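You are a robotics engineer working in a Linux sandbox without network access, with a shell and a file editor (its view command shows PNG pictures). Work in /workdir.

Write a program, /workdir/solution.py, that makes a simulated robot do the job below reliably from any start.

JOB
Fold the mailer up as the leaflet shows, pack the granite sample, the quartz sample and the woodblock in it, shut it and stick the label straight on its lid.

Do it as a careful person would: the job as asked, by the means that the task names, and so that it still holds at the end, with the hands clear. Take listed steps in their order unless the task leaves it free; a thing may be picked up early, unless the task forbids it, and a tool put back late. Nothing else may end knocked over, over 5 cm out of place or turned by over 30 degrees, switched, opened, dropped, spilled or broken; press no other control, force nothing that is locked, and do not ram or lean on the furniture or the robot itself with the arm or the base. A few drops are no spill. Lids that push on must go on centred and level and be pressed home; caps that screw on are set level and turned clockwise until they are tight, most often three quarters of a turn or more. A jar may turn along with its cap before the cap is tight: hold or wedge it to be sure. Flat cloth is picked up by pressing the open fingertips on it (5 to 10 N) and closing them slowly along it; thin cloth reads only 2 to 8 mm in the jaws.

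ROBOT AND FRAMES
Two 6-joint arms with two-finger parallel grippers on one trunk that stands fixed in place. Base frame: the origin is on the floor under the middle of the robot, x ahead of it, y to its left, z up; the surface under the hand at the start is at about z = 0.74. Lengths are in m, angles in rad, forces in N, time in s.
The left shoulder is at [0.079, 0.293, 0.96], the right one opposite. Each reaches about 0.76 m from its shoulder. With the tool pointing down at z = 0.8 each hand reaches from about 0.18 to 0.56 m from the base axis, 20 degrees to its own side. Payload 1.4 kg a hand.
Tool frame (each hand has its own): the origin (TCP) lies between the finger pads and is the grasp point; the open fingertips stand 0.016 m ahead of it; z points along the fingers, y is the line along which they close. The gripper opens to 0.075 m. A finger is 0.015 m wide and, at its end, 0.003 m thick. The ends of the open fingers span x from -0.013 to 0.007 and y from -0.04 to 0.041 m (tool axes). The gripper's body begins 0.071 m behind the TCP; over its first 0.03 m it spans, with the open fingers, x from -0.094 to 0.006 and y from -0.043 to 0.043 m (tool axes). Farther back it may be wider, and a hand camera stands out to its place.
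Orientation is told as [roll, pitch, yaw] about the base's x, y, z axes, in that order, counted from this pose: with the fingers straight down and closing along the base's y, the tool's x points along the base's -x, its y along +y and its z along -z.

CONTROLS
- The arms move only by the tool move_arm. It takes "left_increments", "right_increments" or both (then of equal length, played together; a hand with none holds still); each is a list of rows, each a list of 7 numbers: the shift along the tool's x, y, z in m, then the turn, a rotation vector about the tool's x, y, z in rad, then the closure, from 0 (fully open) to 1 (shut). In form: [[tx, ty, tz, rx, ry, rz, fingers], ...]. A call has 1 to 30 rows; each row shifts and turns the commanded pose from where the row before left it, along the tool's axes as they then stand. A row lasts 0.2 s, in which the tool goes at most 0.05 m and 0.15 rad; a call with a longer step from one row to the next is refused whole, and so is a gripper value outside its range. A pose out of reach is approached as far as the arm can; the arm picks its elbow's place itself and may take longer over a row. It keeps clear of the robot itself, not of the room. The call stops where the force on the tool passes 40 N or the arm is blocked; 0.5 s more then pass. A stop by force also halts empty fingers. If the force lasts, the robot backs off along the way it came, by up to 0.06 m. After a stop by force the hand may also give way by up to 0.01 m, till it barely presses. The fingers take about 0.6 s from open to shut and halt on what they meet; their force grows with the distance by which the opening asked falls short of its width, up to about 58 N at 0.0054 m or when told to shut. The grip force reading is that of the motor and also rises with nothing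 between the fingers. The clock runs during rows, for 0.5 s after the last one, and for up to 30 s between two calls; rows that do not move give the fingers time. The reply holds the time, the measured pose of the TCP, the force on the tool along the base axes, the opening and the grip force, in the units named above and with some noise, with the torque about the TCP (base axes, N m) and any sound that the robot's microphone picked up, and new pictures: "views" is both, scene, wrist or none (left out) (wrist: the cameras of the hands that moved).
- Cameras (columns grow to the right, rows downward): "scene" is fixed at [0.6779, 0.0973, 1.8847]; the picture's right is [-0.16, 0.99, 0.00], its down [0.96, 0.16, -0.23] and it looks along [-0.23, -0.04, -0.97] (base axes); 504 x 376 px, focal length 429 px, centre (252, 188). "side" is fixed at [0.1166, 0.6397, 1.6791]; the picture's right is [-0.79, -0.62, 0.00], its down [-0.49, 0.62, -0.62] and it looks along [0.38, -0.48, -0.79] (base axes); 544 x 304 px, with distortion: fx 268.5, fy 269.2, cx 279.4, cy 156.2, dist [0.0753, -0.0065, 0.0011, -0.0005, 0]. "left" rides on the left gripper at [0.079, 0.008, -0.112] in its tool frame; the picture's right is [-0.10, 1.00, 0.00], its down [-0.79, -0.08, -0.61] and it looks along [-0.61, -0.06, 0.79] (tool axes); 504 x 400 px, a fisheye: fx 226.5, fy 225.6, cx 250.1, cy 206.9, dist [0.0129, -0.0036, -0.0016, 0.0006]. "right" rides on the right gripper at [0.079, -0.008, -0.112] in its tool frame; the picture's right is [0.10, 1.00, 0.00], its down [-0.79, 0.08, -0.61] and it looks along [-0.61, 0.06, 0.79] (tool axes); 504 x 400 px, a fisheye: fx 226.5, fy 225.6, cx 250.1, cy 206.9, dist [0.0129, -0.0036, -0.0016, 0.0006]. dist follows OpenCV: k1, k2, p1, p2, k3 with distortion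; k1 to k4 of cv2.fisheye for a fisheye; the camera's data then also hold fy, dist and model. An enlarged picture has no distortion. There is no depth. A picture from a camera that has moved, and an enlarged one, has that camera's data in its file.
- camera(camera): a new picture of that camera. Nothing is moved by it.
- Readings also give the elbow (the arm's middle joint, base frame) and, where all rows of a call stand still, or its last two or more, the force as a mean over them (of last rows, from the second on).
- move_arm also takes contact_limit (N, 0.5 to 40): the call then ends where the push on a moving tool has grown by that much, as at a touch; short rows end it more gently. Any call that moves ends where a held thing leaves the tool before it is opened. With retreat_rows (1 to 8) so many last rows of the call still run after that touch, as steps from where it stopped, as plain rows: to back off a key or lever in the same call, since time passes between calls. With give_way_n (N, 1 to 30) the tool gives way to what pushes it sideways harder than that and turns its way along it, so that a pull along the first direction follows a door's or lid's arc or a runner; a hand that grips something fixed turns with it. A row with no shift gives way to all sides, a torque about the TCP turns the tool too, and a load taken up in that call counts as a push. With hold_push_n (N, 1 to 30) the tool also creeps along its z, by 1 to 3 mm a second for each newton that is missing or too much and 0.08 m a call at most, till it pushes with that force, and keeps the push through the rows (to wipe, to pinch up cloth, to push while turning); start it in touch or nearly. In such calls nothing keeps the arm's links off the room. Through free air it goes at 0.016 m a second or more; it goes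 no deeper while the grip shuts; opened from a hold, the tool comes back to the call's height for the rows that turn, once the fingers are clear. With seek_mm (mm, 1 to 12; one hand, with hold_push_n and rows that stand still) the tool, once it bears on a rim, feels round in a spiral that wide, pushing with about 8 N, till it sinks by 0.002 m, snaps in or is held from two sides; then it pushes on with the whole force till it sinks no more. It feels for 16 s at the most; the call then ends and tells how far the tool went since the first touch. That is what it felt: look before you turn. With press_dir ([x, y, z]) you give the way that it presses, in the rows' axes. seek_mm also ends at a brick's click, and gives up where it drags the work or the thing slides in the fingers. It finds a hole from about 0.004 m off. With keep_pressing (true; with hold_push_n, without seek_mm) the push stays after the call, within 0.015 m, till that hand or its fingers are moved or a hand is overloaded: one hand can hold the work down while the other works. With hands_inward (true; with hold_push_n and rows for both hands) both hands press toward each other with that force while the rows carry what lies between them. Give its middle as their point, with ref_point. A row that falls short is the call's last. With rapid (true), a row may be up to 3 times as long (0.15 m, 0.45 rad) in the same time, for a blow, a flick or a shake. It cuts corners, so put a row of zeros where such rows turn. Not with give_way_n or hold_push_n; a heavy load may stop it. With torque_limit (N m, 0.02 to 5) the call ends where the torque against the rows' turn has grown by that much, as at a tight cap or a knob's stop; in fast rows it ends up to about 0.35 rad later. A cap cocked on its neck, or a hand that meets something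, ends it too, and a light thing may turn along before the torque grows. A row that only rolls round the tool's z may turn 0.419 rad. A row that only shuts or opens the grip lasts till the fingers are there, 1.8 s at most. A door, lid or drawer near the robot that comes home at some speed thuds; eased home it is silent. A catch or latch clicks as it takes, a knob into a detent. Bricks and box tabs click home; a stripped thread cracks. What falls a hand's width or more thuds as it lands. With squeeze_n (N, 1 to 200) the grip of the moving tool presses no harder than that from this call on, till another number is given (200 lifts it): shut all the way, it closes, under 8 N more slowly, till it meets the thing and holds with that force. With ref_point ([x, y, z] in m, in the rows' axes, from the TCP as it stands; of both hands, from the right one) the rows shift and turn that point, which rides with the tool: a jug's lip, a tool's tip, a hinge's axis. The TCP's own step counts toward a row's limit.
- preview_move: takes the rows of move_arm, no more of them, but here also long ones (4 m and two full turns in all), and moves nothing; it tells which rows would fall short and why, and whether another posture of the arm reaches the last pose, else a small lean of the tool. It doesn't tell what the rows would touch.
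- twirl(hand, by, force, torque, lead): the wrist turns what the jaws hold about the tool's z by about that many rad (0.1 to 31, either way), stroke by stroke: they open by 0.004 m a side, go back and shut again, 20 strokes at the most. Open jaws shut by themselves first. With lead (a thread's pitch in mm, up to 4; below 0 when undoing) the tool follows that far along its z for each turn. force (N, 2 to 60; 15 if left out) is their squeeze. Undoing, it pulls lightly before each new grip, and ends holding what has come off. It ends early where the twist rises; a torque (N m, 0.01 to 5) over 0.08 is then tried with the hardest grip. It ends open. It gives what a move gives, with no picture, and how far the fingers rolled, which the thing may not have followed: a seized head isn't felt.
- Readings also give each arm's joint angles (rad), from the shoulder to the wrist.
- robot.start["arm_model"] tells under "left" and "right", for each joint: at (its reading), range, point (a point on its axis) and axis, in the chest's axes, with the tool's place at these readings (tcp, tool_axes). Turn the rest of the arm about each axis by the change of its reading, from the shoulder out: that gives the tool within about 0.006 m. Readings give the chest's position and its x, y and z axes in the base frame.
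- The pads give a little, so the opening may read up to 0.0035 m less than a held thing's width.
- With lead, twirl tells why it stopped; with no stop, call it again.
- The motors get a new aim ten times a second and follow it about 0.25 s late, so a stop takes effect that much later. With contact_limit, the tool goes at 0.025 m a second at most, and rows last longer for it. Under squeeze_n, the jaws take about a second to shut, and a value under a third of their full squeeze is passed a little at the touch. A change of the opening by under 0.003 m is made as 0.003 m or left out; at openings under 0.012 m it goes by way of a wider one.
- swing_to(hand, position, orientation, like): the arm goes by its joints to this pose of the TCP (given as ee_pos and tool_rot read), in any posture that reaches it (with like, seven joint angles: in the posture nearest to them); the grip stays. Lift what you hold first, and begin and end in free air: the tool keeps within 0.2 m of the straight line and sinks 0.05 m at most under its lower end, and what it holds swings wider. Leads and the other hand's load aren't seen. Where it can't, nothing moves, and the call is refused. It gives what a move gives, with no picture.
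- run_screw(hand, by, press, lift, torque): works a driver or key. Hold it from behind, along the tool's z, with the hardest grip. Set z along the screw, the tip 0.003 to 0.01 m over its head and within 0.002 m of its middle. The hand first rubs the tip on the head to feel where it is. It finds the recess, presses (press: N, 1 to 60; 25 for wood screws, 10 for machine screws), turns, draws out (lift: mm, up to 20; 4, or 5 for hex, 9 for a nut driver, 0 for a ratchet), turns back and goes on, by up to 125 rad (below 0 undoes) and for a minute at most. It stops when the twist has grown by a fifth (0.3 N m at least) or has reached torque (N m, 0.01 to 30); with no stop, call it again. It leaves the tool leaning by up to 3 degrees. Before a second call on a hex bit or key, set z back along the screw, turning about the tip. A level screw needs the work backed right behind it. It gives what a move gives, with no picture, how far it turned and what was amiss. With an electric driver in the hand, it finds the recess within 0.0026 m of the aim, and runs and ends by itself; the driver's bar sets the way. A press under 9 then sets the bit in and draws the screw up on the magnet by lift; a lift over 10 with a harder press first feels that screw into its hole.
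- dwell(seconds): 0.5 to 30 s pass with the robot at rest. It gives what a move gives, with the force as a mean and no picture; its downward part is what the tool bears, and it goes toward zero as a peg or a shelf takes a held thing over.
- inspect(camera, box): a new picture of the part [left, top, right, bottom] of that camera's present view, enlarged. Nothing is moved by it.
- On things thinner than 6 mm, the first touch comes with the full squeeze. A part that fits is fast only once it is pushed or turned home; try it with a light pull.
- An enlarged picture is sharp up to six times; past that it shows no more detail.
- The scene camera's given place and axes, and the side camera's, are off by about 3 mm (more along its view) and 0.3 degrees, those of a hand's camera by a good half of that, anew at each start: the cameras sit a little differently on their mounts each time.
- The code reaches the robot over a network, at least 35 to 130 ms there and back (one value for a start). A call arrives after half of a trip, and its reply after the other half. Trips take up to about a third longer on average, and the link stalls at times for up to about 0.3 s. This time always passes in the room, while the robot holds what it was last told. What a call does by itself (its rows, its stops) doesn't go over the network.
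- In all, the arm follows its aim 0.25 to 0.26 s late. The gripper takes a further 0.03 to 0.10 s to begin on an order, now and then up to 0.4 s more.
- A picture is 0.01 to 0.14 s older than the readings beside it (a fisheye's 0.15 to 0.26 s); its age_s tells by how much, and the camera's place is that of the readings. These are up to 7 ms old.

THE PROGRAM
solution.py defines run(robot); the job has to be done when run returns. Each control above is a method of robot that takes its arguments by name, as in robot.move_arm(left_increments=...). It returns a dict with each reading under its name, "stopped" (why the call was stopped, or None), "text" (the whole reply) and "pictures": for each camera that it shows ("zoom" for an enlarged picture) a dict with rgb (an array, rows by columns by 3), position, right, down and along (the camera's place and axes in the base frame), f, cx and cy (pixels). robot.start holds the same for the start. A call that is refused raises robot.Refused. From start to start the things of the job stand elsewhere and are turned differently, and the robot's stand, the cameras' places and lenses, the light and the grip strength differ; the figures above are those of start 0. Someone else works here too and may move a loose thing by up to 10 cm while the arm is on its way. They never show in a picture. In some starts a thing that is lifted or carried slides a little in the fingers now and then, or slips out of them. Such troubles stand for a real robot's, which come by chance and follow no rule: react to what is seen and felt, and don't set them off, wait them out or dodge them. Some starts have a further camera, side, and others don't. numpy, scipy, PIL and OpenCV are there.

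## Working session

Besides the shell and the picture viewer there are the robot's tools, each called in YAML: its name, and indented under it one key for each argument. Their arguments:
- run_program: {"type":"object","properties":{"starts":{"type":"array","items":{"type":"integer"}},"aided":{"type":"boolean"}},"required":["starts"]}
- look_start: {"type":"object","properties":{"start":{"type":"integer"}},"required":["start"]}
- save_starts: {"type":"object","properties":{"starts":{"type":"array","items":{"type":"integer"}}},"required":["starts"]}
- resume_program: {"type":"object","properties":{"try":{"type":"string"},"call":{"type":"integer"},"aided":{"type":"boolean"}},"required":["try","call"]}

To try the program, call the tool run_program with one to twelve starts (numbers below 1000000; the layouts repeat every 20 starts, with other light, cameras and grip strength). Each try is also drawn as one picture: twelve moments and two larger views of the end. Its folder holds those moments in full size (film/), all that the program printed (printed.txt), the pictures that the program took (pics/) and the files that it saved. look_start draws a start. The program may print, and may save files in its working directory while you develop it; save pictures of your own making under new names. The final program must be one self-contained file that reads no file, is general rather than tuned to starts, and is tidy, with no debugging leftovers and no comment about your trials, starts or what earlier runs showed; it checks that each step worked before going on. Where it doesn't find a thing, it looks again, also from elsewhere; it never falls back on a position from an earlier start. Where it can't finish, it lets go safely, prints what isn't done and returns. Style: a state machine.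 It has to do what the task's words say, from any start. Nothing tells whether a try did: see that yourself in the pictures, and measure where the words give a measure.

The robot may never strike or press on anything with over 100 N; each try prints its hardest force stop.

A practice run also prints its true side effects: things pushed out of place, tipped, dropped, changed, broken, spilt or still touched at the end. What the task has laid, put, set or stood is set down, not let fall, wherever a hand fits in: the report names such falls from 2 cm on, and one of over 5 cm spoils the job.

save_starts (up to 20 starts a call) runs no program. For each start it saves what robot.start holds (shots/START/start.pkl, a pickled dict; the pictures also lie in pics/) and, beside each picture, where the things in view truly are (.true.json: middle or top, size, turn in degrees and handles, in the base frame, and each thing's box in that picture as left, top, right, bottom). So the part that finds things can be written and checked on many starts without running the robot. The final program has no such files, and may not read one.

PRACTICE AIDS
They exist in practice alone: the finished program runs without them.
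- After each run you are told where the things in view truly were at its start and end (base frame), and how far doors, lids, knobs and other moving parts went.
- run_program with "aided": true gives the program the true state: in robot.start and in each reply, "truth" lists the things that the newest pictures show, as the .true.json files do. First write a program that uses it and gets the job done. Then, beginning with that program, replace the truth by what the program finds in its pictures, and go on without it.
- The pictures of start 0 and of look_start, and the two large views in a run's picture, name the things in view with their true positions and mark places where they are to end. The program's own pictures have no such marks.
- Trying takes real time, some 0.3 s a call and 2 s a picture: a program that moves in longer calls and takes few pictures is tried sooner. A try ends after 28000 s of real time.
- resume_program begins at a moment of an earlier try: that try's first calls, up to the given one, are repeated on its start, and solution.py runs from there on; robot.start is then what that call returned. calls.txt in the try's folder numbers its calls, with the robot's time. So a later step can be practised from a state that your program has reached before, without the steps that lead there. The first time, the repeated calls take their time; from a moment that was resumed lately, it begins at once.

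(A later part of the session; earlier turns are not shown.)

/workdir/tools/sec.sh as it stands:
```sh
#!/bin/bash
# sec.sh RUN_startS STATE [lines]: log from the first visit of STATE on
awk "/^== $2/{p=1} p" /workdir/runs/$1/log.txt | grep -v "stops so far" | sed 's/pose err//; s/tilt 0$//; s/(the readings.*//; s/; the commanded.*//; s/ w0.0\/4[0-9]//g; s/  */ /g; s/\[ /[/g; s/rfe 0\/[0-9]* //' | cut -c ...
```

```bash
cd /workdir && for r in 063_start105 063_start115 063_start114 063_start101 062_start80 062_start83 063_start111; do echo $r; sh tools/sec.sh $r shut 17 260 | sed -E 's/(fron|back|l[fb]e|r[fb]e|[lr][otiw])=[0-9-]+ ?//g; s/#[0-9]+ t[0-9]+ //' | grep -v "^==" | cut -c1-130; done; sed -n '/def draw_lid_down/,/def shut/p' old/src_ctx17/j_lid.py
```

```text
063_start105
 look #461 right n=206 lid -4/-3 tuck 60/58 lt 90/81 li 90/98 rt 90/83 [-1. 2.3 0.9] 1.1 
over r [40 33 228] d[-3 -1 0] F[0 1 1] w67.6/0 | lid=-3 tuck=58 | [-1. 2.3 0.9] 1.1 
pushed 108 r [40 23 167] d[-2 -3 4] F[0 2 -4] w61.9/1 | lid=4 tuck=107 | [-1. 2.3 0.9] 1.1 
pushed 3 1.6 r [40 12 167] d[-1 -8 -2] F[0 -1 -2] w46.4/1 | lid=7 tuck=105 | [-1. 2.3 0.9] 1.1 
pushed 17 1.5 r [40 -9 154] d[-2 3 4] F[0 -1 -4] w46.4/0 | lid=12 tuck=109 | [-1. 2.3 0.9] 1.1 
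pushed 26 2.3 r [40 -21 142] d[-2 6 7] F[2 -2 -3] w46.5/1 | lid=18 tuck=110 | [-1. 2.3 0.9] 1.1 
pushed 35 3.3 r [40 -32 129] d[-3 3 6] F[0 -1 -4] w46.6/1 | lid=28 tuck=110 | [-1. 2.3 0.9] 1.1 
pushed 44 4.2 r [40 -39 114] d[0 -10 -2] F[0 0 -3] w41.6/3 | lid=50 tuck=98 | [-1. 2.3 0.9] 1.1 
pushed 52 3.3 r [40 -43 101] d[0 -17 -5] F[-1 3 -3] w41.4/2 | lid=62 tuck=91 | [-1. 2.3 0.9] 1.1 
pushed 59 2.6 r [40 -46 88] d[2 -6 -6] F[0 1 -2] w41.3/1 | lid=69 tuck=89 | [-1. -5.7 0.9] -1.9 
pushed 65 2.6 r [40 -48 80] d[1 -7 -5] F[1 1 -2] w41.3/1 | lid=74 tuck=84 | [-1. -6.7 0.9] -1.9 
pushed 70 2.6 r [40 -51 73] d[2 -8 -6] F[0 2 -1] w44.5/1 | lid=78 tuck=78 | [-1. -6.7 0.9] -1.9 
opened r [40 -32 83] d[3 -4 -5] F[0 0 -1] w50.6/0 | lid=84 tuck=62 | [-2. -3.7 0.9] -0.9 
pressed r [40 -36 68] d[2 0 6] F[-2 1 -14] w50.3/0 | lid=87 tuck=45 | [-2. -3.7 0.9] -0.9 
 look #499 right n=232 lid 54/? tuck 88/53 lt 90/81 rt 90/83 ri 90/96 [-3.3 3.4 1. ] -0.1 
shut r [130 -59 130] d[2 -3 -1] F[0 0 0] w50.5/0 | tuck=53 | [-3.3 3.4 1. ] -0.1 
063_start115
 look #448 right n=254 lid -3/-4 tuck 60/58 lt 90/81 li 90/98 rt 90/80 rw 95/98 [-3.5 2.5 0.6] 0.5 
over r [40 31 228] d[-1 1 1] F[-1 2 1] w68.1/0 | lid=-4 tuck=58 | [-3.5 2.5 0.6] 0.5 
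pushed 106 r [40 20 166] d[-1 -2 3] F[-1 2 -4] w62.1/1 | lid=3 tuck=107 | [-3.5 2.5 0.6] 0.5 
pushed 4 1.6 r [40 11 166] d[1 -9 -5] F[-1 1 -3] w44.6/2 | lid=8 tuck=111 | [-3.5 2.5 0.6] 0.5 
pushed 17 1.5 r [40 -9 154] d[0 2 2] F[0 0 -3] w44.4/1 | lid=13 tuck=111 | [-3.5 2.5 0.6] 0.5 
pushed 26 2.2 r [40 -21 142] d[0 6 6] F[0 0 -3] w44.4/1 | lid=18 tuck=113 | [-3.5 2.5 0.6] 0.5 
pushed 35 3.1 r [40 -32 129] d[-1 4 6] F[0 0 -4] w44.4/1 | lid=28 tuck=113 | [-3.5 2.5 0.6] 0.5 
pushed 44 4.1 r [40 -39 114] d[0 -10 -2] F[1 0 -4] w41.4/3 | lid=50 tuck=103 | [-3.5 2.5 0.6] 0.5 
pushed 52 3.3 r [40 -43 101] d[2 -13 -6] F[-1 1 -3] w41.4/2 | lid=61 tuck=97 | [-3.5 2.5 0.6] 0.5 
 TEXT #469 stopped in row 4 (right hand): the held thing left the tool
pushed 59 2.6 r [40 -46 88] d[2 -9 -9] F[0 2 -3] w41.2/2 | lid=70 tuck=91 | [-2.5 -3.4 0.6] -1.5 
pushed 65 2.6 r [40 -48 80] d[2 -9 -7] F[0 2 -3] w41.2/2 | lid=74 tuck=86 | [-2.5 -4.4 0.6] -1.5 
pushed 70 2.6 r [40 -51 73] d[3 -8 -7] F[0 1 -2] w44.4/1 | lid=79 tuck=81 | [-2.5 -4.4 0.6] -1.5 
opened r [40 -32 83] d[4 -3 -6] F[0 0 -2] w50.4/1 | lid=84 tuck=64 | [-2.5 -3.4 0.6] -0.5 
pressed r [40 -36 68] d[2 2 6] F[-2 1 -14] w50.1/0 | lid=87 tuck=46 | [-2.5 -3.4 0.6] -0.5 
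 look #487 right n=266 lid 54/? tuck 88/54 lt 90/81 rt 90/81 ri 90/99 [-4.2 2. 0.9] -1.1 
063_start114
 look #457 right n=296 lid -5/-3 tuck 60/57 lt 90/81 li 90/98 rt 90/81 [1.6 2.2 1.1] 0.5 
over r [40 36 229] d[1 0 -1] F[-1 2 1] w68.3/0 | lid=-3 tuck=57 | [1.6 2.2 1.1] 0.5 
pushed 112 r [40 24 168] d[0 -1 5] F[-1 1 -5] w62.6/1 | lid=4 tuck=107 | [1.6 2.2 1.1] 0.5 
pushed 2 1.6 r [40 14 168] d[2 -10 -5] F[-1 3 -1] w45.2/2 | lid=6 tuck=109 | [1.6 3.2 1.1] 0.5 
pushed 17 1.4 r [40 -9 154] d[0 1 2] F[0 0 -3] w44.9/1 | lid=12 tuck=110 | [1.6 3.2 1.1] 0.5 
pushed 26 2.0 r [40 -21 142] d[0 7 6] F[-1 -2 -4] w44.9/1 | lid=17 tuck=112 | [1.6 3.2 1.1] 0.5 
pushed 35 3.1 r [40 -32 129] d[-1 5 6] F[0 0 -4] w45.2/1 | lid=26 tuck=114 | [1.6 3.2 1.1] 0.5 
pushed 44 4.2 r [40 -39 114] d[-1 -8 -1] F[0 0 -4] w39.4/4 | lid=48 tuck=109 | [0.6 3.3 1.1] 0.5 
pushed 52 3.6 r [40 -43 101] d[1 -14 -5] F[-1 3 -4] w40.1/3 | lid=60 tuck=102 | [1.6 3.2 1.1] 0.5 
pushed 59 2.6 r [40 -46 88] d[-5 1 6] F[0 1 -6] w39.8/2 | lid=60 tuck=102 | [5.9 -8.1 1.1] -0.5 
pushed 65 3.1 r [40 -48 80] d[-6 7 13] F[-3 3 -10] w41.1/4 | lid=60 tuck=102 | [7.8 -11.2 1.1] -0.5 
pushed 70 4.3 r [40 -51 73] d[-7 9 16] F[-3 5 -9] w44.5/3 | lid=61 tuck=100 | [8.6 -13.3 1.1] -0.5 
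 TEXT #486 stopped in row 8 (right hand): the held thing left the tool
pushed 46 3.6 r [40 -40 110] d[2 -7 -5] F[2 0 -1] w38.1/1 | lid=60 tuck=75 | [8.6 -13.3 1.1] -0.5 
pushed 52 2.8 r [40 -43 101] d[4 -7 -6] F[0 0 -2] w38.1/0 | lid=66 tuck=74 | [8.6 -13.3 1.1] -0.5 
pushed 59 2.6 r [40 -46 88] d[5 -7 -8] F[0 1 -2] w38.1/0 | lid=73 tuck=74 | [8.6 -13.3 1.1] -0.5 
063_start101
 look #419 right n=184 lid -0/-1 tuck 60/55 lt 90/81 li 90/99 rt 90/80 [1. 0.7 0.5] 0.6 
over r [40 25 226] d[0 -1 3] F[0 1 0] w67.8/0 | lid=-1 tuck=55 | [1. 0.7 0.5] 0.6 
pushed 115 r [40 16 164] d[1 -5 -4] F[0 2 -2] w62.1/0 | lid=2 tuck=114 | [1. 0.7 0.5] 0.6 
pushed 7 1.6 r [40 6 164] d[2 1 -7] F[1 -1 0] w53.4/6 | lid=2 tuck=114 | [1. 2.7 0.5] 0.6 
pushed 17 2.4 r [40 -9 154] d[1 6 -2] F[1 -1 -3] w53.1/5 | lid=7 tuck=114 | [1. 2.7 0.5] 0.6 
pushed 26 3.4 r [40 -21 142] d[2 9 2] F[-1 -1 -4] w53.4/6 | lid=14 tuck=114 | [1. 2.7 0.5] 0.6 
pushed 35 4.6 r [40 -32 129] d[2 11 8] F[-2 -1 -7] w53.4/6 | lid=20 tuck=114 | [1. 2.7 0.5] 0.6 
pushed 44 6.0 r [40 -39 114] d[1 9 10] F[-2 0 -8] w53.8/9 | lid=30 tuck=114 | [1. 2.7 0.5] 0.6 
pushed 52 6.1 r [40 -43 101] d[1 8 12] F[-3 0 -10] w53.8/8 | lid=37 tuck=116 | [1. 2.7 0.5] 0.6 
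pushed 59 6.1 r [40 -46 88] d[1 7 8] F[-2 1 -8] w53.8/8 | lid=46 tuck=119 | [1. 2.7 0.5] 0.6 
pushed 65 6.1 r [40 -48 80] d[0 9 7] F[-3 1 -8] w53.4/6 | lid=51 tuck=121 | [1. 2.7 0.5] 0.6 
pushed 70 6.1 r [40 -51 73] d[1 -3 -5] F[3 -2 -2] w43.5/6 | lid=75 tuck=119 | [-0. 4.7 0.5] 0.6 
opened r [40 -32 83] d[4 -2 -5] F[-1 0 -2] w50.6/1 | lid=83 tuck=96 | [-1. 5.7 0.5] 1.6 
pressed r [40 -36 68] d[3 1 0] F[0 0 -10] w50.6/0 | lid=91 tuck=88 | [-1. 5.7 0.5] 1.6 
 look #455 right n=211 lid 93/? lt 90/81 li 90/98 rt 90/80 ri 90/100 [-1.2 1.8 0.4] 0.1 
shut r [131 -43 130] d[2 -4 -2] F[0 0 0] w50.6/0 | | [-1.2 1.8 0.4] 0.1 
062_start80
 look #488 right n=242 lid -4/-1 tuck 60/57 lt 90/81 li 90/98 rt 90/80 [0.8 6.4 0.8] 0.8 
over r [40 28 232] d[-1 -1 -1] F[-1 2 1] w68.1/0 | lid=-1 tuck=57 | [0.8 6.4 0.8] 0.8 
pushed 110 r [40 20 166] d[-2 -3 4] F[-1 2 -3] w62.2/1 | lid=4 tuck=109 | [0.7 5.4 0.8] 0.8 
pushed 3 1.6 r [40 9 165] d[-1 -5 -2] F[-1 -1 -2] w46.2/2 | lid=6 tuck=111 | [0.7 5.4 0.8] 0.8 
pushed 17 1.8 r [40 -11 152] d[-1 1 3] F[-1 0 -4] w45.9/1 | lid=14 tuck=111 | [0.7 5.4 0.8] 0.8 
pushed 26 2.4 r [40 -23 140] d[-2 4 6] F[0 -1 -3] w45.9/2 | lid=20 tuck=113 | [0.7 5.4 0.8] 0.8 
pushed 35 3.1 r [40 -34 127] d[-2 4 8] F[0 -1 -4] w46.2/2 | lid=28 tuck=114 | [0.7 5.4 0.8] 0.8 
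pushed 44 4.3 r [40 -40 111] d[-2 -5 1] F[1 1 -4] w46.2/3 | lid=45 tuck=111 | [0.7 5.4 0.8] 0.8 
pushed 52 3.9 r [40 -43 98] d[0 -10 -3] F[0 2 -4] w46.2/2 | lid=58 tuck=107 | [0.7 5.4 0.8] 0.8 
pushed 59 3.0 r [40 -46 88] d[0 -9 -3] F[0 2 -4] w46.2/2 | lid=63 tuck=107 | [0.7 5.4 0.8] -0.2 
pushed 65 2.6 r [40 -48 80] d[0 -1 0] F[0 2 -3] w46.2/2 | lid=67 tuck=105 | [0.1 -0.6 0.8] -1.2 
 TEXT #514 stopped in row 4 (right hand): the held thing left the tool
pushed 70 2.6 r [40 -51 73] d[-1 5 2] F[1 1 -2] w45.9/1 | lid=71 tuck=103 | [0.6 -5.7 0.8] -1.2 
opened r [40 -32 83] d[3 0 -4] F[1 -1 -2] w48.8/1 | lid=84 tuck=95 | [-2.7 1.7 0.8] 1.8 
pressed r [40 -36 68] d[1 2 1] F[-1 1 -12] w48.8/0 | lid=91 tuck=88 | [-2.7 1.7 0.8] 1.8 
 look #527 right n=221 lid 93/? lt 90/81 li 90/98 rt 90/80 ri 90/99 [-2.7 5.4 1.1] 0.0 
062_start83
 look #430 right n=229 lid -3/-3 tuck 60/56 lt 90/79 li 90/100 lw 95/90 rt 90/81 [-1. 1.4 1.1] 0.7 
over r [40 26 231] d[0 2 0] F[0 1 0] w68.0/0 | lid=-3 tuck=56 | [-1. 1.4 1.1] 0.7 
pushed 114 r [40 15 165] d[-2 2 4] F[0 1 -4] w62.2/1 | lid=4 tuck=110 | [-1. 1.4 1.1] 0.7 
pushed 4 1.6 r [40 8 165] d[-1 -3 -2] F[0 0 -2] w46.6/2 | lid=6 tuck=111 | [-1. 1.4 1.1] 0.7 
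pushed 17 2.0 r [40 -11 152] d[-2 2 2] F[0 -1 -3] w46.6/1 | lid=14 tuck=111 | [-1. 1.4 1.1] 0.7 
pushed 26 2.6 r [40 -23 140] d[-3 4 5] F[-1 0 -5] w46.4/1 | lid=20 tuck=112 | [-1. 1.4 1.1] 0.7 
pushed 35 3.4 r [40 -34 127] d[-3 3 6] F[1 0 -4] w46.1/2 | lid=30 tuck=113 | [-1. 1.4 1.1] 0.7 
pushed 44 4.3 r [40 -40 111] d[-3 -3 2] F[1 0 -4] w46.2/3 | lid=45 tuck=110 | [-1. 1.4 1.1] 0.7 
pushed 52 4.1 r [40 -43 98] d[-1 -9 -3] F[0 1 -4] w46.2/2 | lid=58 tuck=104 | [-1. 1.4 1.1] 0.7 
 TEXT #451 stopped in row 4 (right hand): the held thing left the tool
pushed 59 3.3 r [40 -46 88] d[-2 -2 1] F[0 1 -4] w46.2/3 | lid=60 tuck=102 | [-0.5 -5.6 1.1] -0.3 
pushed 65 3.3 r [40 -48 80] d[-4 7 9] F[-3 3 -8] w46.1/2 | lid=60 tuck=103 | [1. -10.8 1.1] -0.3 
pushed 70 4.3 r [40 -51 73] d[-8 10 15] F[-2 5 -9] w46.2/3 | lid=61 tuck=104 | [2.8 -13.9 1.1] 0.7 
TROUBLE the tuck flap has come down on the front wall
failed r [40 -31 240] d[1 1 -1] F[0 1 2] w71.5/0 | lid=29 tuck=61 | [2.7 -14.9 1.1] -0.3 
 look #470 None n=355 lt 90/78 li 90/101 lw 95/90 [0.1 1. 1.4] -0.3 
063_start111
 look #399 right n=149 lid 2/-1 tuck 60/55 lt 90/81 li 90/98 rt 90/83 rw 95/99 [-2.3 7.3 -0. ] -1.3 
over r [40 19 225] d[0 0 1] F[-1 2 0] w68.2/0 | lid=-1 tuck=55 | [-2.3 7.3 -0. ] -1.3 
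pushed 114 r [40 11 162] d[1 2 1] F[-1 3 -3] w62.6/1 | lid=0 tuck=116 | [-2.3 6.3 -0. ] -1.3 
pushed 9 1.6 r [40 2 161] d[2 1 -6] F[0 0 0] w52.9/9 | lid=1 tuck=115 | [-3.3 9.3 -0. ] -1.3 
pushed 17 2.2 r [40 -9 154] d[1 4 -2] F[1 -1 -1] w52.8/9 | lid=5 tuck=116 | [-3.3 9.3 -0. ] -1.3 
pushed 26 3.1 r [40 -21 142] d[1 9 3] F[0 -2 -4] w52.8/9 | lid=10 tuck=116 | [-3.3 9.3 -0. ] -1.3 
pushed 35 4.3 r [40 -32 129] d[0 11 9] F[-1 -2 -6] w52.8/8 | lid=16 tuck=116 | [-3.3 9.3 -0. ] -1.3 
pushed 44 5.9 r [40 -39 114] d[-1 9 14] F[-3 0 -9] w53.0/10 | lid=25 tuck=116 | [-3.3 9.3 -0. ] -1.3 
pushed 52 6.1 r [40 -43 101] d[-1 6 14] F[-5 3 -10] w53.6/11 | lid=33 tuck=116 | [-2.3 9.3 -0. ] -0.3 
pushed 59 6.1 r [40 -46 88] d[-6 4 13] F[-3 4 -11] w54.8/10 | lid=42 tuck=116 | [0.7 6.3 -0. ] -0.3 
pushed 65 6.1 r [40 -48 80] d[-7 8 15] F[-3 4 -10] w55.3/11 | lid=46 tuck=116 | [3.7 3.3 -0. ] -0.3 
pushed 70 6.1 r [40 -51 73] d[-10 11 18] F[-2 3 -10] w55.9/12 | lid=49 tuck=116 | [4.7 1.3 -0. ] 0.7 
pushed 46 3.5 r [40 -40 110] d[-2 5 2] F[0 -1 -2] w55.9/11 | lid=35 tuck=116 | [-1.3 7.3 -0. ] 0.7 
pushed 52 4.1 r [40 -43 101] d[-2 6 6] F[-2 0 -6] w55.9/12 | lid=40 tuck=116 | [-1.3 7.3 -0. ] 0.7 
pushed 59 4.8 r [40 -46 88] d[-3 6 10] F[-2 1 -7] w55.9/11 | lid=45 tuck=116 | [-1.3 6.3 -0. ] 0.7 
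pushed 65 5.8 r [40 -48 80] d[-7 10 14] F[-2 3 -10] w56.1/10 | lid=48 tuck=116 | [1.7 3.3 -0. ] 0.7 
    def draw_lid_down(self, start):
        """The jaws draw the lid down until the tuck flap is inside, pulling the harder the more they trail.

        They narrow while the flap's edge passes the front wall, and more so if it has come down on it."""
        marks = start + 8, *(a for a in (17, 26, 35, 44, 52, 59, 65, 70) if a > start + 12)
        for narrowest in (41, 37, 33):
            extra = 0.0
            for lid in marks:
                closing = np.interp(lid - max(start, 0), (10, 20, 35, 45), (1.6, 2.4, 3.0, 3.6)) + extra
                tuck, gap, bending = blend(lid, (35, 44, 52, 62, 72), (
                    (109, 45, 2.7), (111, narrowest, 2.2), (113, narrowest, 1.8), (113, narrowest, 1.8), (108, 46, 1.8)))
                self.work([self.astride(lid, tuck, gap, bending, closing, -3 * (lid < 55))], rest=1, squeeze_n=8)
                self.note("pushed %d %.1f" % (lid, closing), (self.hand, "side") if lid in (35, 59, 70) else None)
                lag = self.aim_of(self.hand) - self.place_of(self.hand)
                extra = np.clip(extra + 0.09 * lag @ COVER.along(lid + 70), -1, 2.5)
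            if lag[2] > -9:
                return
            self.work([self.astride(a, 113, narrowest, 1, 1) for a in (58, 46)], rest=2)
            marks = 46, 52, 59, 65, 70
        self.give_up_lid("the tuck flap has come down on the front wall")

    def shut(self):
```

```bash
cd /workdir && sed -n '/    def roll(self)/,/def size_up_side/p' old/src_ctx17/h_fold.py; cat /tmp/seat.py /tmp/roll.py
```

```text
    def roll(self):
        """Stands a side up and rolls its inner wall in, until the tabs click into the floor's slots."""
        outer = self.hand + " outer"
        self.work([dict(at=(190, ROLL_V, 150), tool=(14, 28, 0), pad=1, gap=24)], rest=2)
        self.observe(self.hand, {outer: self.angle("outer"), "back": (90, 45, 22)})
        self.require("back", 80)
        self.in_work = (outer, self.hand + " top", "back") if self.hand == "left" else (outer, self.hand + " top")
        self.clicks_before.setdefault(self.hand, self.rig.clicks)
        for tries in range(5):
            bend = self.angle("top") + self.angle("inner")
            if bend < 70:
                self.stand_open_side(bend)
                self.roll_in((bend, max(bend + 15, 35), 85, 135), 52)
            else:
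                self.stand_rolled_side()
                self.roll_in((112, 118, 125, 150), 28)
            self.seat()
            if not self.seated(self.hand):
                self.size_up_side()
                if self.angle("outer") > 75 and tries > 1:
                    self.press_side()
            if self.seated(self.hand):
                return self.heed_clicks()
        raise Trouble(f"the {self.hand} side's tabs do not click home")

    def stand_open_side(self, bend):
        """The back of the inner finger pushes a side upright by its inner wall."""
        first = self.angle("outer")
        beside = self.side_point(first, bend, 71)[0] + 24
        way = [dict(at=(beside, ROLL_V, 150)), dict(at=(beside, ROLL_V, self.side_point(first, bend, 46)[2]))]
        way += [dict(at=self.side_point(a, bend, 52, 5, ROLL_V), push=(-1, 0, 0), gap=np.interp(a, (55, 85), (24, 70)))
                for a in sweep(first, 90, 8)]
        self.work(way, rest=1)
        self.note("stood")

    def stand_rolled_side(self):
        """The outer finger pushes a side that has sprung open upright, while the inner one passes over it."""
        wall, first = Flap((103.3, ROLL_V, 1.5), (1, 0, 0), 63), min(self.angle("outer"), 85)
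        beside = wall.at(first, 63)[0] + 16
        way = [dict(at=(beside, ROLL_V, 100), tool=(0, 26, 38), pad=-1, gap=60), dict(at=(beside, ROLL_V, wall.at(first, 54)[2]), pace=10)]
        way += [dict(at=wall.at(a, 54, 1.5), push=wall.push(a, 0, 1.5)) for a in sweep(first, 92, 8)]
        self.work(way + [dict(at=wall.at(92, 57, 1.5), tool=(0, 28, 0), gap=36, rows=6)], rest=1)
        self.note("stood again")

    def roll_in(self, marks, first_radius):
        """The inner fingertip folds the inner wall down. It pushes close to the top, so that both creases there bend."""
        def finger(b):
            radius = np.interp(b, marks, (first_radius, 28, 28, 58))
            at, force, (c, s) = self.side_point(90, b, radius, 3, ROLL_V), np.interp(radius, (28, 58), (3.2, 1.6)), cos_sin(b)
            return dict(at=at, pad=1, gap=min(75, np.interp(b, (125, 160), (125, 112)) - at[0]),
                        push=(-force * c, 0, -force * s - 1.2 * (marks[0] < b < 70)), rows=1 + (b < marks[1] + 3),
                        tool=(np.interp(b, (120, 160), (14, 0)), 28, np.interp(b, (50, 85, 115, 160), (0, -9, -9, 0))))

        for first, last in ((marks[0], marks[2]), (marks[2] + 5, 172)):
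            self.work([finger(b) for b in sweep(first, last, 6)])
            self.note("rolling")
        self.work([dict(at=(98, ROLL_V, 22), pad=0, gap=22, push=(0, 0, 0), rows=3)], rest=1)
        self.note("rolled")

    def seat(self):
        """The jaws pinch the double wall and slide down it, which takes the tabs to their slots and pushes them in."""
        for squeeze in (13, 16, 11, 14):
            self.work([dict(at=(99, ROLL_V, 24), gap=13, push=(0, 0, 0), rows=2), dict(rows=1)])
            self.work([dict(gap=0, rows=6)], rest=1, squeeze_n=squeeze)
            self.note("pinched %d" % squeeze)
            push = min(2 * self.arms[self.hand].squeeze + 2, 28)
            self.work([dict(at=(99, ROLL_V, self.place_of(self.hand)[2] - 2), push=(0, 0, -push), rows=8)], rest=4)
            self.note("slid down %d" % push)
            u, _, z = self.place_of(self.hand)
            self.work([dict(at=(99, ROLL_V, z), push=(0, 0, 0), rows=4), dict(rows=2), dict(gap=13, rows=3)])
            if self.seated(self.hand):
                break
        self.work([dict(gap=30, rows=2), dict(at=(u, -20, 88))], rest=2, squeeze_n=200)

    def size_up_side(self):
import re,glob,sys
for d in sorted(glob.glob('/workdir/runs/%s*'%sys.argv[1])):
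    out=[];line=''
    for l in open(d+'/log.txt'):
        m=re.match(r'(rolled|pinched \d+|slid down \d+|let go \d+|pressed \d+) #(\d+) t\d+ ([lr]) \[.*?\] d\[(.*?)\] F\[(.*?)\] w([\d.]+)/(\d+)(.*)',l)
        if m:
            tag,n,h,dd,F,w,g,rest=m.groups();a=dict(re.findall(r'(\w+)=(-?\d+)',rest));at=re.search(r'\[(.*?)\]',l)[1].split();dd=dd.split();F=F.split()
            ang='%s/%s/%s'%tuple(a.get(h+k,'?') for k in 'oti')
            if tag=='rolled': out.append(line);line='%s#%s %s du%s dv%s ears%s,%s '%(h,n,ang,dd[0],dd[1],a.get(h+'fe'),a.get(h+'be'))
            elif tag[:3]=='pin': line+='| %s g%s t%s '%(w,g,a.get(h+'t'))
            elif tag[:3]=='sli': line+='z%d F%s t%s '%(int(at[2])+int(dd[2]),F[2],a.get(h+'t'))
            else: line+='|%s %s '%(tag,ang)
        elif 'click' in l and 'heard' in l: line+='CLICK '
        elif 'TROUBLE' in l and line: line+='TROUBLE'
    out.append(line);print('--',d[-3:]);print('\n'.join(o[:230] for o in out[1:9]))
import re,glob,sys
for d in sorted(glob.glob('/workdir/runs/06[23]*')):
    line='';seen=set()
    for l in open(d+'/log.txt'):
        m=re.match(r'(stood|rolling|rolled) #(\d+) t\d+ ([lr]) \[(.*?)\] d\[(.*?)\] F\[(.*?)\] w([\d.]+)/(\d+)(.*)',l)
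        if m:
            tag,n,h,at,dd,F,w,g,rest=m.groups();a=dict(re.findall(r'(\w+)=(-?\d+)',rest));dd=dd.split();F=F.split();at=at.split()
            pe=re.search(r'pose err \[(.*?)\]',rest);pe=pe[1].split() if pe else '???'
            if h in seen: continue
            ang='%s/%s/%s'%tuple(a.get(h+k,'?') for k in 'oti')
            line+=' | %s d%s,%s F%s,%s'%(ang,dd[0],dd[2],F[0],F[2])+(' w%s'%w if tag=='rolling' else '')
            if tag=='stood': line+=' fr%s bk%s e%s,%s'%(a.get('fron'),a.get('back'),pe[0],pe[2])
            if tag=='rolled': print(d[-3:],h,line);line='';seen.add(h)
```

```bash
cd /workdir && python3 /tmp/roll.py | cut -c1-200; python3 /tmp/seat.py 063 | cut -c1-200
```

```text
t80 l  | 86/20/4 d-4,1 F0,0 frNone bkNone e-3.2,0.1 | 89/84/11 d-3,-1 F1,-3 w49.6 | 89/95/67 d-9,4 F1,-3 w24.8 | 89/85/82 d-7,0 F3,2
t80 r  | 83/40/3 d-4,1 F-1,0 fr89 bkNone e4.7,-2.4 | 75/94/11 d-4,3 F2,-4 w50.0 | 89/84/82 d-8,1 F2,0 w25.9 | 89/82/86 d-5,-2 F1,2
t81 l  | 87/18/4 d-3,2 F-1,0 frNone bkNone e-1.9,-0.6 | 88/90/10 d-3,-2 F0,-2 w49.8 | 89/98/64 d-8,4 F2,-5 w26.4 | 89/89/76 d-6,-2 F1,2
t81 r  | 84/40/3 d-3,0 F-1,0 fr89 bkNone e2.5,-1.3 | 75/93/12 d-1,-1 F-1,-3 w50.4 | 89/85/81 d-7,0 F3,-1 w25.5 | 89/81/87 d-4,-4 F2,4
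t83 l  | 80/22/6 d0,3 F-1,0 frNone bkNone e-3.6,0.3 | 86/73/14 d-4,4 F-1,-4 w49.8 | 89/89/75 d-5,4 F2,-2 w25.9 | 89/87/78 d-4,1 F1,2
t83 r  | 83/41/3 d-2,1 F-1,0 fr89 bkNone e1.2,-1.3 | 74/94/12 d-2,1 F0,-3 w49.4 | 89/81/87 d-4,-1 F2,-1 w25.4 | 89/80/87 d-4,1 F1,1
t85 l  | 86/22/4 d-4,2 F-2,0 frNone bkNone e-3.1,-0.6 | 88/83/11 d-5,0 F-1,-2 w49.4 | 89/88/77 d-5,4 F2,-3 w25.7 | 89/82/85 d-5,0 F1,2
t86 l  | 85/36/4 d-5,-1 F-1,-1 frNone bkNone e-2.3,0.1 | 90/71/22 d-8,0 F1,-3 w49.5 | 89/83/84 d1,-1 F2,0 w26.1 | 89/81/87 d1,-1 F0,2
t87 l  | 88/19/4 d-2,-2 F-1,0 frNone bkNone e0.,1.1 | 89/82/11 d-4,-1 F0,-2 w49.4 | 89/93/70 d-5,2 F2,-2 w25.9 | 89/84/83 d-2,-1 F0,2
t87 r  | 85/22/4 d-3,1 F-2,-1 fr90 bkNone e2.3,0.8 | 87/85/11 d-4,-1 F0,-2 w49.1 | 89/95/67 d-8,4 F2,-3 w25.1 | 90/71/103 d0,2 F1,1
t89 l  | ?/24/4 d50,-10 F-10,-2 frNone bk92 e-17.2,-0.7 | 87/66/11 d-3,6 F-1,-7 w49.5 | 90/98/62 d-20,9 F5,-3 w25.7 | 89/96/66 d-14,2 F2,1
t89 r  | 85/39/3 d-3,0 F0,0 fr89 bkNone e0.9,-1.8 | 75/94/12 d-2,1 F-1,-4 w49.5 | 89/87/78 d-5,-1 F2,0 w25.5 | 89/80/89 d-1,-7 F2,4
t96 l  | 74/18/4 d-3,2 F-1,-1 fr82 bkNone e-25.8,1.6 | 90/21/6 d7,-7 F-1,0 w49.1 | 98/16/1 d14,-2 F-1,-2 w25.4 | 96/15/1 d8,-2 F-2,1
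t99 l  | 84/17/4 d1,-2 F-2,0 frNone bkNone e-3.5,-0.4 | 90/69/25 d1,0 F0,-6 w47.5 | 90/72/101 d1,-2 F2,-2 w25.7 | 89/69/99 d-3,-2 F1,1
101 l  | 86/22/4 d-3,1 F0,0 frNone bkNone e-1.3,-1.7 | 88/90/11 d-3,-4 F0,-2 w49.6 | 89/98/63 d-8,4 F3,-4 w26.6 | 89/87/78 d-4,0 F1,4
101 r  | 81/39/3 d-1,2 F0,0 fr90 bkNone e2.9,-2.6 | 71/94/11 d0,3 F0,-4 w49.6 | 90/72/102 d1,1 F1,-1 w25.3 | 89/70/99 d-3,1 F1,2
103 l  | 83/36/4 d-3,1 F-1,0 frNone bkNone e-2.8,0.5 | 78/90/11 d-2,-2 F0,-2 w49.6 | 89/59/107 d-4,3 F2,-1 w25.8 | 89/64/101 d-4,3 F1,0
103 r  | 81/40/4 d-2,0 F-1,0 fr90 bkNone e4.6,-1.4 | 73/94/11 d-4,0 F0,-4 w49.6 | 89/76/95 d-3,-2 F1,-1 w25.8 | 89/74/91 d-6,0 F2,1
105 l  | 87/24/4 d-3,-2 F-1,1 frNone bkNone e-4.5,-1.3 | 86/91/10 d-3,-3 F0,-2 w47.7 | 89/98/63 d-9,4 F3,-5 w26.6 | 89/87/78 d-5,-2 F0,2
105 r  | 86/42/3 d-2,0 F-1,-1 fr90 bkNone e-4.,-2.5 | 75/94/11 d-3,1 F0,-3 w49.1 | 89/86/80 d-4,-1 F4,-1 w26.4 | 89/81/88 d-1,-5 F-1,4
106 l  | 84/15/5 d-1,2 F-1,0 frNone bkNone e-4.6,0.9 | 89/69/16 d-3,2 F0,-4 w49.3 | 89/74/96 d-2,2 F2,-1 w25.4 | 89/71/93 d-5,2 F1,0
110 l  | 78/36/4 d-1,2 F-1,0 frNone bkNone e-9.6,0.9 | 83/83/13 d-2,-1 F0,-4 w47.8 | 89/75/97 d-5,3 F2,-2 w25.4 | 89/74/96 d-5,2 F2,1
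111 l  | 85/24/4 d-1,-1 F-1,0 frNone bkNone e-2.2,-1.2 | 90/84/12 d-5,-1 F1,-4 w48.4 | 89/94/68 d-8,3 F3,-5 w25.9 | 89/84/82 d-4,0 F1,1
111 r  | 82/36/4 d-1,1 F-2,1 fr90 bkNone e2.9,-2.1 | 76/94/11 d-2,1 F-1,-3 w49.6 | 89/83/84 d-6,0 F2,-1 w26.2 | 89/82/85 d-5,0 F1,1
112 l  | 82/26/7 d0,1 F-1,0 frNone bkNone e-1.,-0.7 | 80/82/12 d-7,2 F0,-2 w49.4 | 89/71/97 d-1,2 F1,0 w26.0 | 89/71/94 d-3,3 F-1,1
114 l  | 84/36/3 d-3,2 F-2,0 frNone bkNone e-1.9,0.8 | 78/93/10 d0,-1 F0,-2 w50.3 | 89/91/73 d-7,3 F3,-1 w25.8 | 89/84/82 d-4,0 F2,2
114 r  | 82/40/3 d-2,2 F-1,-1 fr90 bkNone e1.4,0.1 | 72/95/10 d-1,-1 F-1,-4 w48.3 | 89/80/88 d-2,0 F2,0 w25.8 | 89/79/86 d-3,1 F1,0
115 l  | 83/36/4 d-2,-1 F-1,0 frNone bkNone e-4.6,0.1 | 89/87/9 d-3,-3 F0,-2 w49.0 | 89/98/63 d-11,4 F4,-5 w26.2 | 89/89/75 d-6,-2 F1,2
115 r  | 87/13/4 d-3,1 F-1,-1 fr90 bkNone e-0.,-1.3 | 90/81/11 d-3,-1 F-1,-4 w48.3 | 89/96/65 d-8,4 F2,-2 w25.3 | 89/84/83 d-3,-1 F1,3
116 l  | 82/36/6 d0,0 F-1,0 frNone bkNone e-1.3,-1. | 78/85/13 d-4,0 F1,-2 w49.1 | 89/70/100 d4,1 F2,-1 w26.0 | 89/69/96 d1,0 F1,1
116 r  | 87/24/4 d-2,0 F-1,0 fr90 bkNone e0.3,-2. | 83/93/11 d-2,-3 F0,-2 w49.4 | 89/83/84 d-3,1 F2,-1 w25.5 | 89/79/90 d-1,-5 F2,3
117 l  | 84/23/4 d-2,0 F-1,1 frNone bkNone e-4.4,0.1 | 87/86/11 d-3,-3 F0,-3 w49.6 | 89/98/62 d-10,5 F3,-3 w26.2 | 89/90/75 d-6,-1 F1,1
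117 r  | 86/38/3 d-4,2 F-1,1 fr90 bkNone e-0.3,-1.4 | 74/94/12 d-3,1 F0,-4 w49.6 | 89/90/75 d-8,0 F3,0 w26.2 | 89/82/86 d-3,-5 F1,3
118 l  | 86/41/3 d-5,1 F-1,-1 frNone bkNone e3.1,-0.3 | 78/90/12 d-5,-1 F0,-4 w47.9 | 89/96/65 d-3,3 F1,-6 w26.4 | 89/87/78 d-1,-3 F0,2
118 r  | 81/40/3 d-3,0 F-1,0 fr90 bkNone e5.5,-0.3 | 73/95/10 d-2,0 F0,-4 w49.8 | 89/79/90 d-7,-1 F2,-1 w25.7 | 89/77/88 d-7,1 F1,0
-- 101
l#246 89/87/78 du-4 dv-1 ears89,90 | 13.8 g8 t71 z15 F-13 t70 | 9.0 g30 t77 CLICK z23 F-30 t80 
r#278 89/70/99 du-3 dv1 ears90,90 | 9.0 g17 t69 CLICK z15 F-25 t81 
-- 103
l#215 89/64/101 du-4 dv1 ears89,90 | 8.8 g23 t66 z19 F-24 t67 | 8.8 g27 t68 z20 F-24 t68 | 8.5 g35 t69 z21 F-23 t69 | 8.8 g28 t69 z21 F-22 t70 |let go 53 51/48/67 
l#250 89/67/103 du-2 dv-2 ears89,90 | 8.8 g23 t68 z19 F-24 t69 | 8.5 g37 t69 z20 F-24 t69 | 8.8 g25 t69 z21 F-23 t69 | 8.8 g25 t68 z21 F-21 t68 |let go 52 51/48/67 
l#285 89/67/104 du-1 dv-2 ears90,90 | 8.8 g23 t68 z17 F-23 t69 | 8.8 g24 t69 z20 F-24 t69 | 8.8 g34 t69 z22 F-24 t69 | 8.8 g38 t69 z22 F-22 t69 |let go 52 51/48/67 
l#320 90/65/106 du-2 dv-1 ears90,90 | 8.8 g15 t67 z9 F-18 t68 | 8.8 g29 t69 z18 F-25 t69 | 8.8 g15 t69 z18 F-25 t70 | 8.8 g38 t69 z20 F-23 t69 |let go 53 52/47/67 
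l#355 90/67/105 du-1 dv-1 ears90,90 | 9.2 g12 t68 z14 F-17 t69 | 8.8 g22 t69 z16 F-23 t70 | 9.5 g7 t69 z19 F-11 t69 | 8.8 g16 t69 z19 F-22 t70 |let go 52 52/47/67 TROUBLE
l#421 89/69/99 du-2 dv0 ears89,90 | 8.8 g13 t69 CLICK z14 F-19 t82 
r#447 89/74/91 du-6 dv0 ears90,90 | 8.5 g35 t70 z18 F-27 t70 | 8.8 g18 t70 CLICK z20 F-25 t80 TROUBLETROUBLETROUBLETROUBLE
-- 105
l#299 89/87/78 du-5 dv2 ears89,90 | 9.1 g11 t70 CLICK z12 F-15 t81 
r#334 89/81/88 du-1 dv-3 ears90,90 | 8.6 g31 t69 z13 F-31 t72 | 9.1 g13 t75 CLICK z8 F-22 t85 TROUBLETROUBLETROUBLETROUBLE
-- 106
l#323 89/71/93 du-5 dv-1 ears89,90 | 8.8 g25 t69 z19 F-25 t69 | 8.8 g25 t68 z19 F-26 t68 | 8.6 g34 t67 z20 F-24 t68 | 8.7 g27 t67 z21 F-24 t68 |let go 89 89/66/72 
l#358 12/63/108 du3 dv-2 ears88,88 | 2.6 g14 t55 z21 F-23 t54 | 2.4 g19 t38 z25 F-22 t38 | 2.6 g14 t38 z26 F-23 t38 | 2.5 g18 t38 z25 F-23 t38 |let go 15 ?/?/64 
l#394 7/37/64 du2 dv-1 ears83,85 | 2.6 g14 t37 z18 F-22 t37 | 2.5 g19 t37 z24 F-22 t37 | 2.6 g14 t37 z24 F-22 t37 | 2.5 g17 t37 z22 F-22 t37 |let go 14 ?/?/64 TROUBLE
l#475 66/34/5 du17 dv-4 ears82,88 | 12.9 g9 t10 z60 F-23 t10 | 12.6 g12 t65 z6 F-19 t85 | 3.0 g14 t76 z2 F-33 t53 | 2.7 g17 t76 z3 F-26 t81 |let go 49 ?/46/36 
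l#517 7/59/44 du25 dv-7 ears83,88 | 2.7 g14 t63 z4 F-21 t6 | 2.6 g19 t46 z4 F-23 t14 | 2.7 g13 t45 z3 F-26 t13 | 3.0 g18 t58 z7 F-22 t58 |let go 55 ?/33/42 
l#559 13/46/46 du18 dv-6 ears83,85 | 5.0 g10 t52 z5 F-19 t64 | 4.8 g15 t52 z2 F-26 t47 | 4.6 g13 t48 z6 F-23 t53 | 2.7 g18 t55 z7 F-24 t48 |let go 59 ?/33/42 
l#597 11/47/46 du19 dv-8 ears83,84 | 3.0 g14 t73 z4 F-23 t69 | 3.0 g18 t65 z6 F-24 t64 | 2.7 g14 t72 z3 F-22 t74 | 2.9 g18 t67 z5 F-24 t66 |let go 15 ?/37/41 
l#636 12/48/44 du16 dv-8 ears83,87 | 5.0 g9 t53 z5 F-16 t65 | 3.2 g18 t62 z4 F-24 t55 | 3.2 g15 t62 z5 F-25 t54 | 3.1 g18 t58 z5 F-23 t58 |let go 56 ?/37/41 TROUBLETROUBLETROUBLETROUBLETROUBLE
-- 110
l#302 89/74/96 du-5 dv1 ears89,90 | 8.9 g27 t69 z21 F-25 t70 | 8.9 g34 t69 z23 F-24 t69 | 8.6 g36 t69 z22 F-24 t69 | 9.2 g11 t69 z14 F-13 t69 |let go 88 89/65/72 
l#340 90/67/107 du-2 dv-1 ears90,90 | 8.9 g23 t68 z15 F-25 t69 | 9.2 g14 t68 z13 F-16 t69 | 8.9 g27 t68 z19 F-26 t69 | 8.9 g22 t69 z21 F-24 t69 |let go 88 89/65/73 
l#375 90/67/105 du-2 dv-2 ears90,90 | 8.9 g23 t68 z17 F-26 t69 | 8.9 g18 t68 z19 F-20 t69 | 8.9 g20 t68 z19 F-23 t69 | 8.9 g23 t69 z20 F-23 t69 |let go 88 89/65/71 |pressed 15 87/77/57 |pressed 22 87/
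l#417 10/68/102 du3 dv0 ears88,88 | 2.7 g14 t60 z14 F-23 t61 | 2.4 g18 t44 z14 F-20 t44 | 2.7 g12 t43 z5 F-9 t43 | 2.4 g17 t43 z14 F-17 t43 |let go 90 ?/?/60 
l#455 16/37/58 du2 dv0 ears80,86 | 2.7 g13 t37 z9 F-13 t37 | 2.4 g18 t37 z14 F-18 t37 | 2.4 g24 t37 z23 F-24 t37 | 2.4 g17 t37 z15 F-17 t37 |let go 95 ?/?/58 TROUBLE
l#525 15/40/61 du0 dv1 ears80,86 | 2.7 g13 t40 z16 F-23 t40 | 2.4 g18 t40 z24 F-23 t40 | 2.7 g13 t40 z4 F-10 t40 | 2.4 g18 t40 z17 F-17 t40 |let go 89 ?/?/61 
l#560 13/38/60 du1 dv1 ears82,85 | 2.7 g13 t38 z10 F-17 t38 | 2.4 g18 t38 z22 F-23 t38 | 2.7 g14 t38 z22 F-24 t38 | 2.4 g18 t38 z22 F-23 t38 |let go 90 ?/?/60 
l#595 14/38/60 du0 dv2 ears82,86 | 2.7 g13 t38 z13 F-21 t38 | 2.4 g19 t38 z22 F-23 t38 | 2.4 g27 t38 z21 F-24 t38 | 2.4 g18 t38 z22 F-24 t38 |let go 89 ?/?/60 
-- 111
l#247 89/84/82 du-4 dv1 ears89,90 | 9.1 g11 t70 CLICK z17 F-16 t82 
r#280 89/82/85 du-5 dv-1 ears90,90 | 9.0 g12 t69 CLICK z9 F-18 t84 TROUBLETROUBLETROUBLETROUBLE
-- 112
l#230 89/71/94 du-3 dv1 ears89,90 | 8.6 g31 t69 z20 F-22 t69 | 8.8 g14 t69 z20 F-22 t69 | 9.1 g11 t69 z22 F-16 t69 | 8.8 g24 t68 z21 F-23 t68 |let go 50 ?/42/67 
l#265 90/-1/144 du-6 dv12 ears90,90 | 12.2 g7 t46 z33 F-8 t58 | 8.3 g31 t57 z25 F-23 t59 | 8.3 g32 t58 z25 F-22 t59 | 8.6 g19 t58 z24 F-22 t60 |let go 49 52/24/81 
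l#300 90/-3/145 du-9 dv13 ears90,90 | 13.0 g8 t41 z37 F-7 t55 | 8.6 g20 t57 z26 F-22 t60 | 9.4 g8 t57 z26 F-11 t61 | 8.6 g16 t58 z24 F-22 t60 |let go 51 52/25/84 
l#335 90/0/144 du-9 dv14 ears90,90 | 12.2 g11 t43 z35 F-13 t59 | 9.1 g16 t56 z28 F-20 t60 | 9.4 g8 t57 z29 F-10 t60 | 9.4 g12 t55 z29 F-16 t60 |let go 49 52/25/86 
l#370 90/3/142 du-10 dv17 ears90,90 | 11.7 g10 t46 z35 F-12 t58 | 8.6 g26 t57 z28 F-22 t59 | 9.6 g7 t56 z29 F-9 t59 | 9.1 g14 t56 z27 F-19 t60 |let go 49 52/25/86 TROUBLETROUBLETROUBLETROUBLETROUBLE
-- 114
l#294 89/84/82 du-4 dv-1 ears89,90 | 9.2 g16 t72 CLICK z5 F-16 t81 
r#325 89/79/86 du-3 dv0 ears90,90 | 8.8 g11 t69 CLICK z14 F-17 t82 TROUBLETROUBLETROUBLETROUBLE
-- 115
l#293 89/89/75 du-6 dv3 ears89,90 | 9.0 g24 t70 CLICK z13 F-25 t81 
r#323 89/84/83 du-3 dv0 ears90,90 | 9.0 g18 t69 CLICK z13 F-21 t81 TROUBLETROUBLETROUBLETROUBLE
-- 116
l#281 89/69/96 du1 dv-2 ears89,90 | 8.8 g20 t69 z15 F-26 t70 | 8.6 g35 t69 z17 F-24 t70 | 8.6 g39 t69 z17 F-24 t70 | 8.8 g19 t69 z18 F-24 t70 |let go 48 51/44/65 
l#317 89/64/102 du-1 dv0 ears89,90 | 8.8 g19 t67 z18 F-24 t68 | 8.8 g25 t68 z17 F-25 t69 | 9.1 g9 t69 z16 F-14 t69 | 9.1 g10 t69 z15 F-14 t69 |let go 50 52/44/66 
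l#352 89/61/104 du-2 dv0 ears89,90 | 8.6 g24 t66 z18 F-24 t67 | 8.6 g26 t67 z19 F-24 t68 | 8.6 g32 t68 z22 F-22 t69 | 8.6 g28 t69 z21 F-24 t69 |let go 50 52/44/67 
l#387 89/64/99 du-5 dv-1 ears89,90 | 8.8 g20 t68 z19 F-24 t69 | 8.8 g25 t69 z21 F-24 t70 | 8.6 g34 t69 z20 F-25 t69 | 8.8 g18 t68 z18 F-24 t69 |let go 51 52/44/67 
l#422 89/65/99 du-5 dv0 ears89,90 | 8.8 g21 t69 z17 F-24 t71 | 9.1 g13 t71 z22 F-18 t78 | 8.6 g39 t78 z20 F-26 t78 | 8.8 g24 t78 z22 F-24 t78 |let go 90 90/78/102 CLICK |pressed 15 90/81/99 
r#476 89/79/90 du-1 dv-2 ears90,90 | 8.8 g20 t69 CLICK z16 F-28 t81 
-- 117
l#266 89/90/75 du-6 dv2 ears89,90 CLICK | 9.0 g26 t81 z21 F-28 t82 
r#298 89/82/86 du-3 dv-3 ears90,90 | 8.6 g36 t70 z19 F-26 t70 | 9.0 g26 t70 z22 F-25 t72 | 8.6 g29 t70 z21 F-25 t71 | 8.6 g27 t69 z21 F-25 t71 |let go 90 90/69/109 
r#336 -8/86/80 du20 dv-2 ears81,86 | 2.6 g14 t54 z11 F-23 t54 | 2.6 g21 t54 z21 F-26 t54 | 2.6 g15 t54 z20 F-26 t54 | 2.6 g15 t54 z22 F-25 t54 |let go 14 ?/?/65 
r#372 0/47/60 du1 dv2 ears82,85 | 2.6 g15 t47 z14 F-25 t47 | 2.6 g20 t47 z18 F-26 t47 | 2.6 g15 t47 z7 F-21 t47 | 2.6 g15 t47 z12 F-22 t47 |let go 96 ?/?/60 
r#410 0/46/59 du1 dv0 ears80,86 | 2.6 g14 t46 z14 F-24 t46 | 2.6 g20 t46 z22 F-25 t46 | 2.6 g14 t46 z8 F-18 t46 | 2.6 g14 t46 z21 F-23 t46 |let go 90 ?/?/59 
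r#448 0/46/59 du2 dv0 ears80,86 | 2.6 g14 t46 z6 F-22 t46 | 2.6 g20 t46 z23 F-26 t46 | 2.6 g15 t46 z6 F-19 t46 | 2.6 g14 t46 z16 F-22 t46 |let go 93 ?/?/59 TROUBLETROUBLE
r#522 80/-61/98 du12 dv-1 ears89,89 | 14.7 g12 t-85 z47 F-26 t-131 | 14.1 g16 t-129 z43 F-30 t-137 | 13.8 g8 t-135 z49 F-22 t-137 | 13.8 g11 t-136 z44 F-28 t-138 |let go 64 76/-70/96 
r#559 79/-121/157 du11 dv0 ears89,89 | 11.5 g8 t-138 z50 F-22 t-139 | 9.9 g17 t-140 z44 F-30 t-140 | 9.9 g11 t-140 z48 F-25 t-140 | 9.6 g21 t-140 z44 F-30 t-140 |let go 74 77/-73/98 
-- 118
l#240 89/87/78 du-1 dv-4 ears89,90 | 8.6 g25 t66 z15 F-28 t79 CLICK 
r#268 89/77/88 du-7 dv0 ears90,90 | 13.2 g8 t71 CLICK z22 F-16 t81 TROUBLETROUBLETROUBLETROUBLE
```

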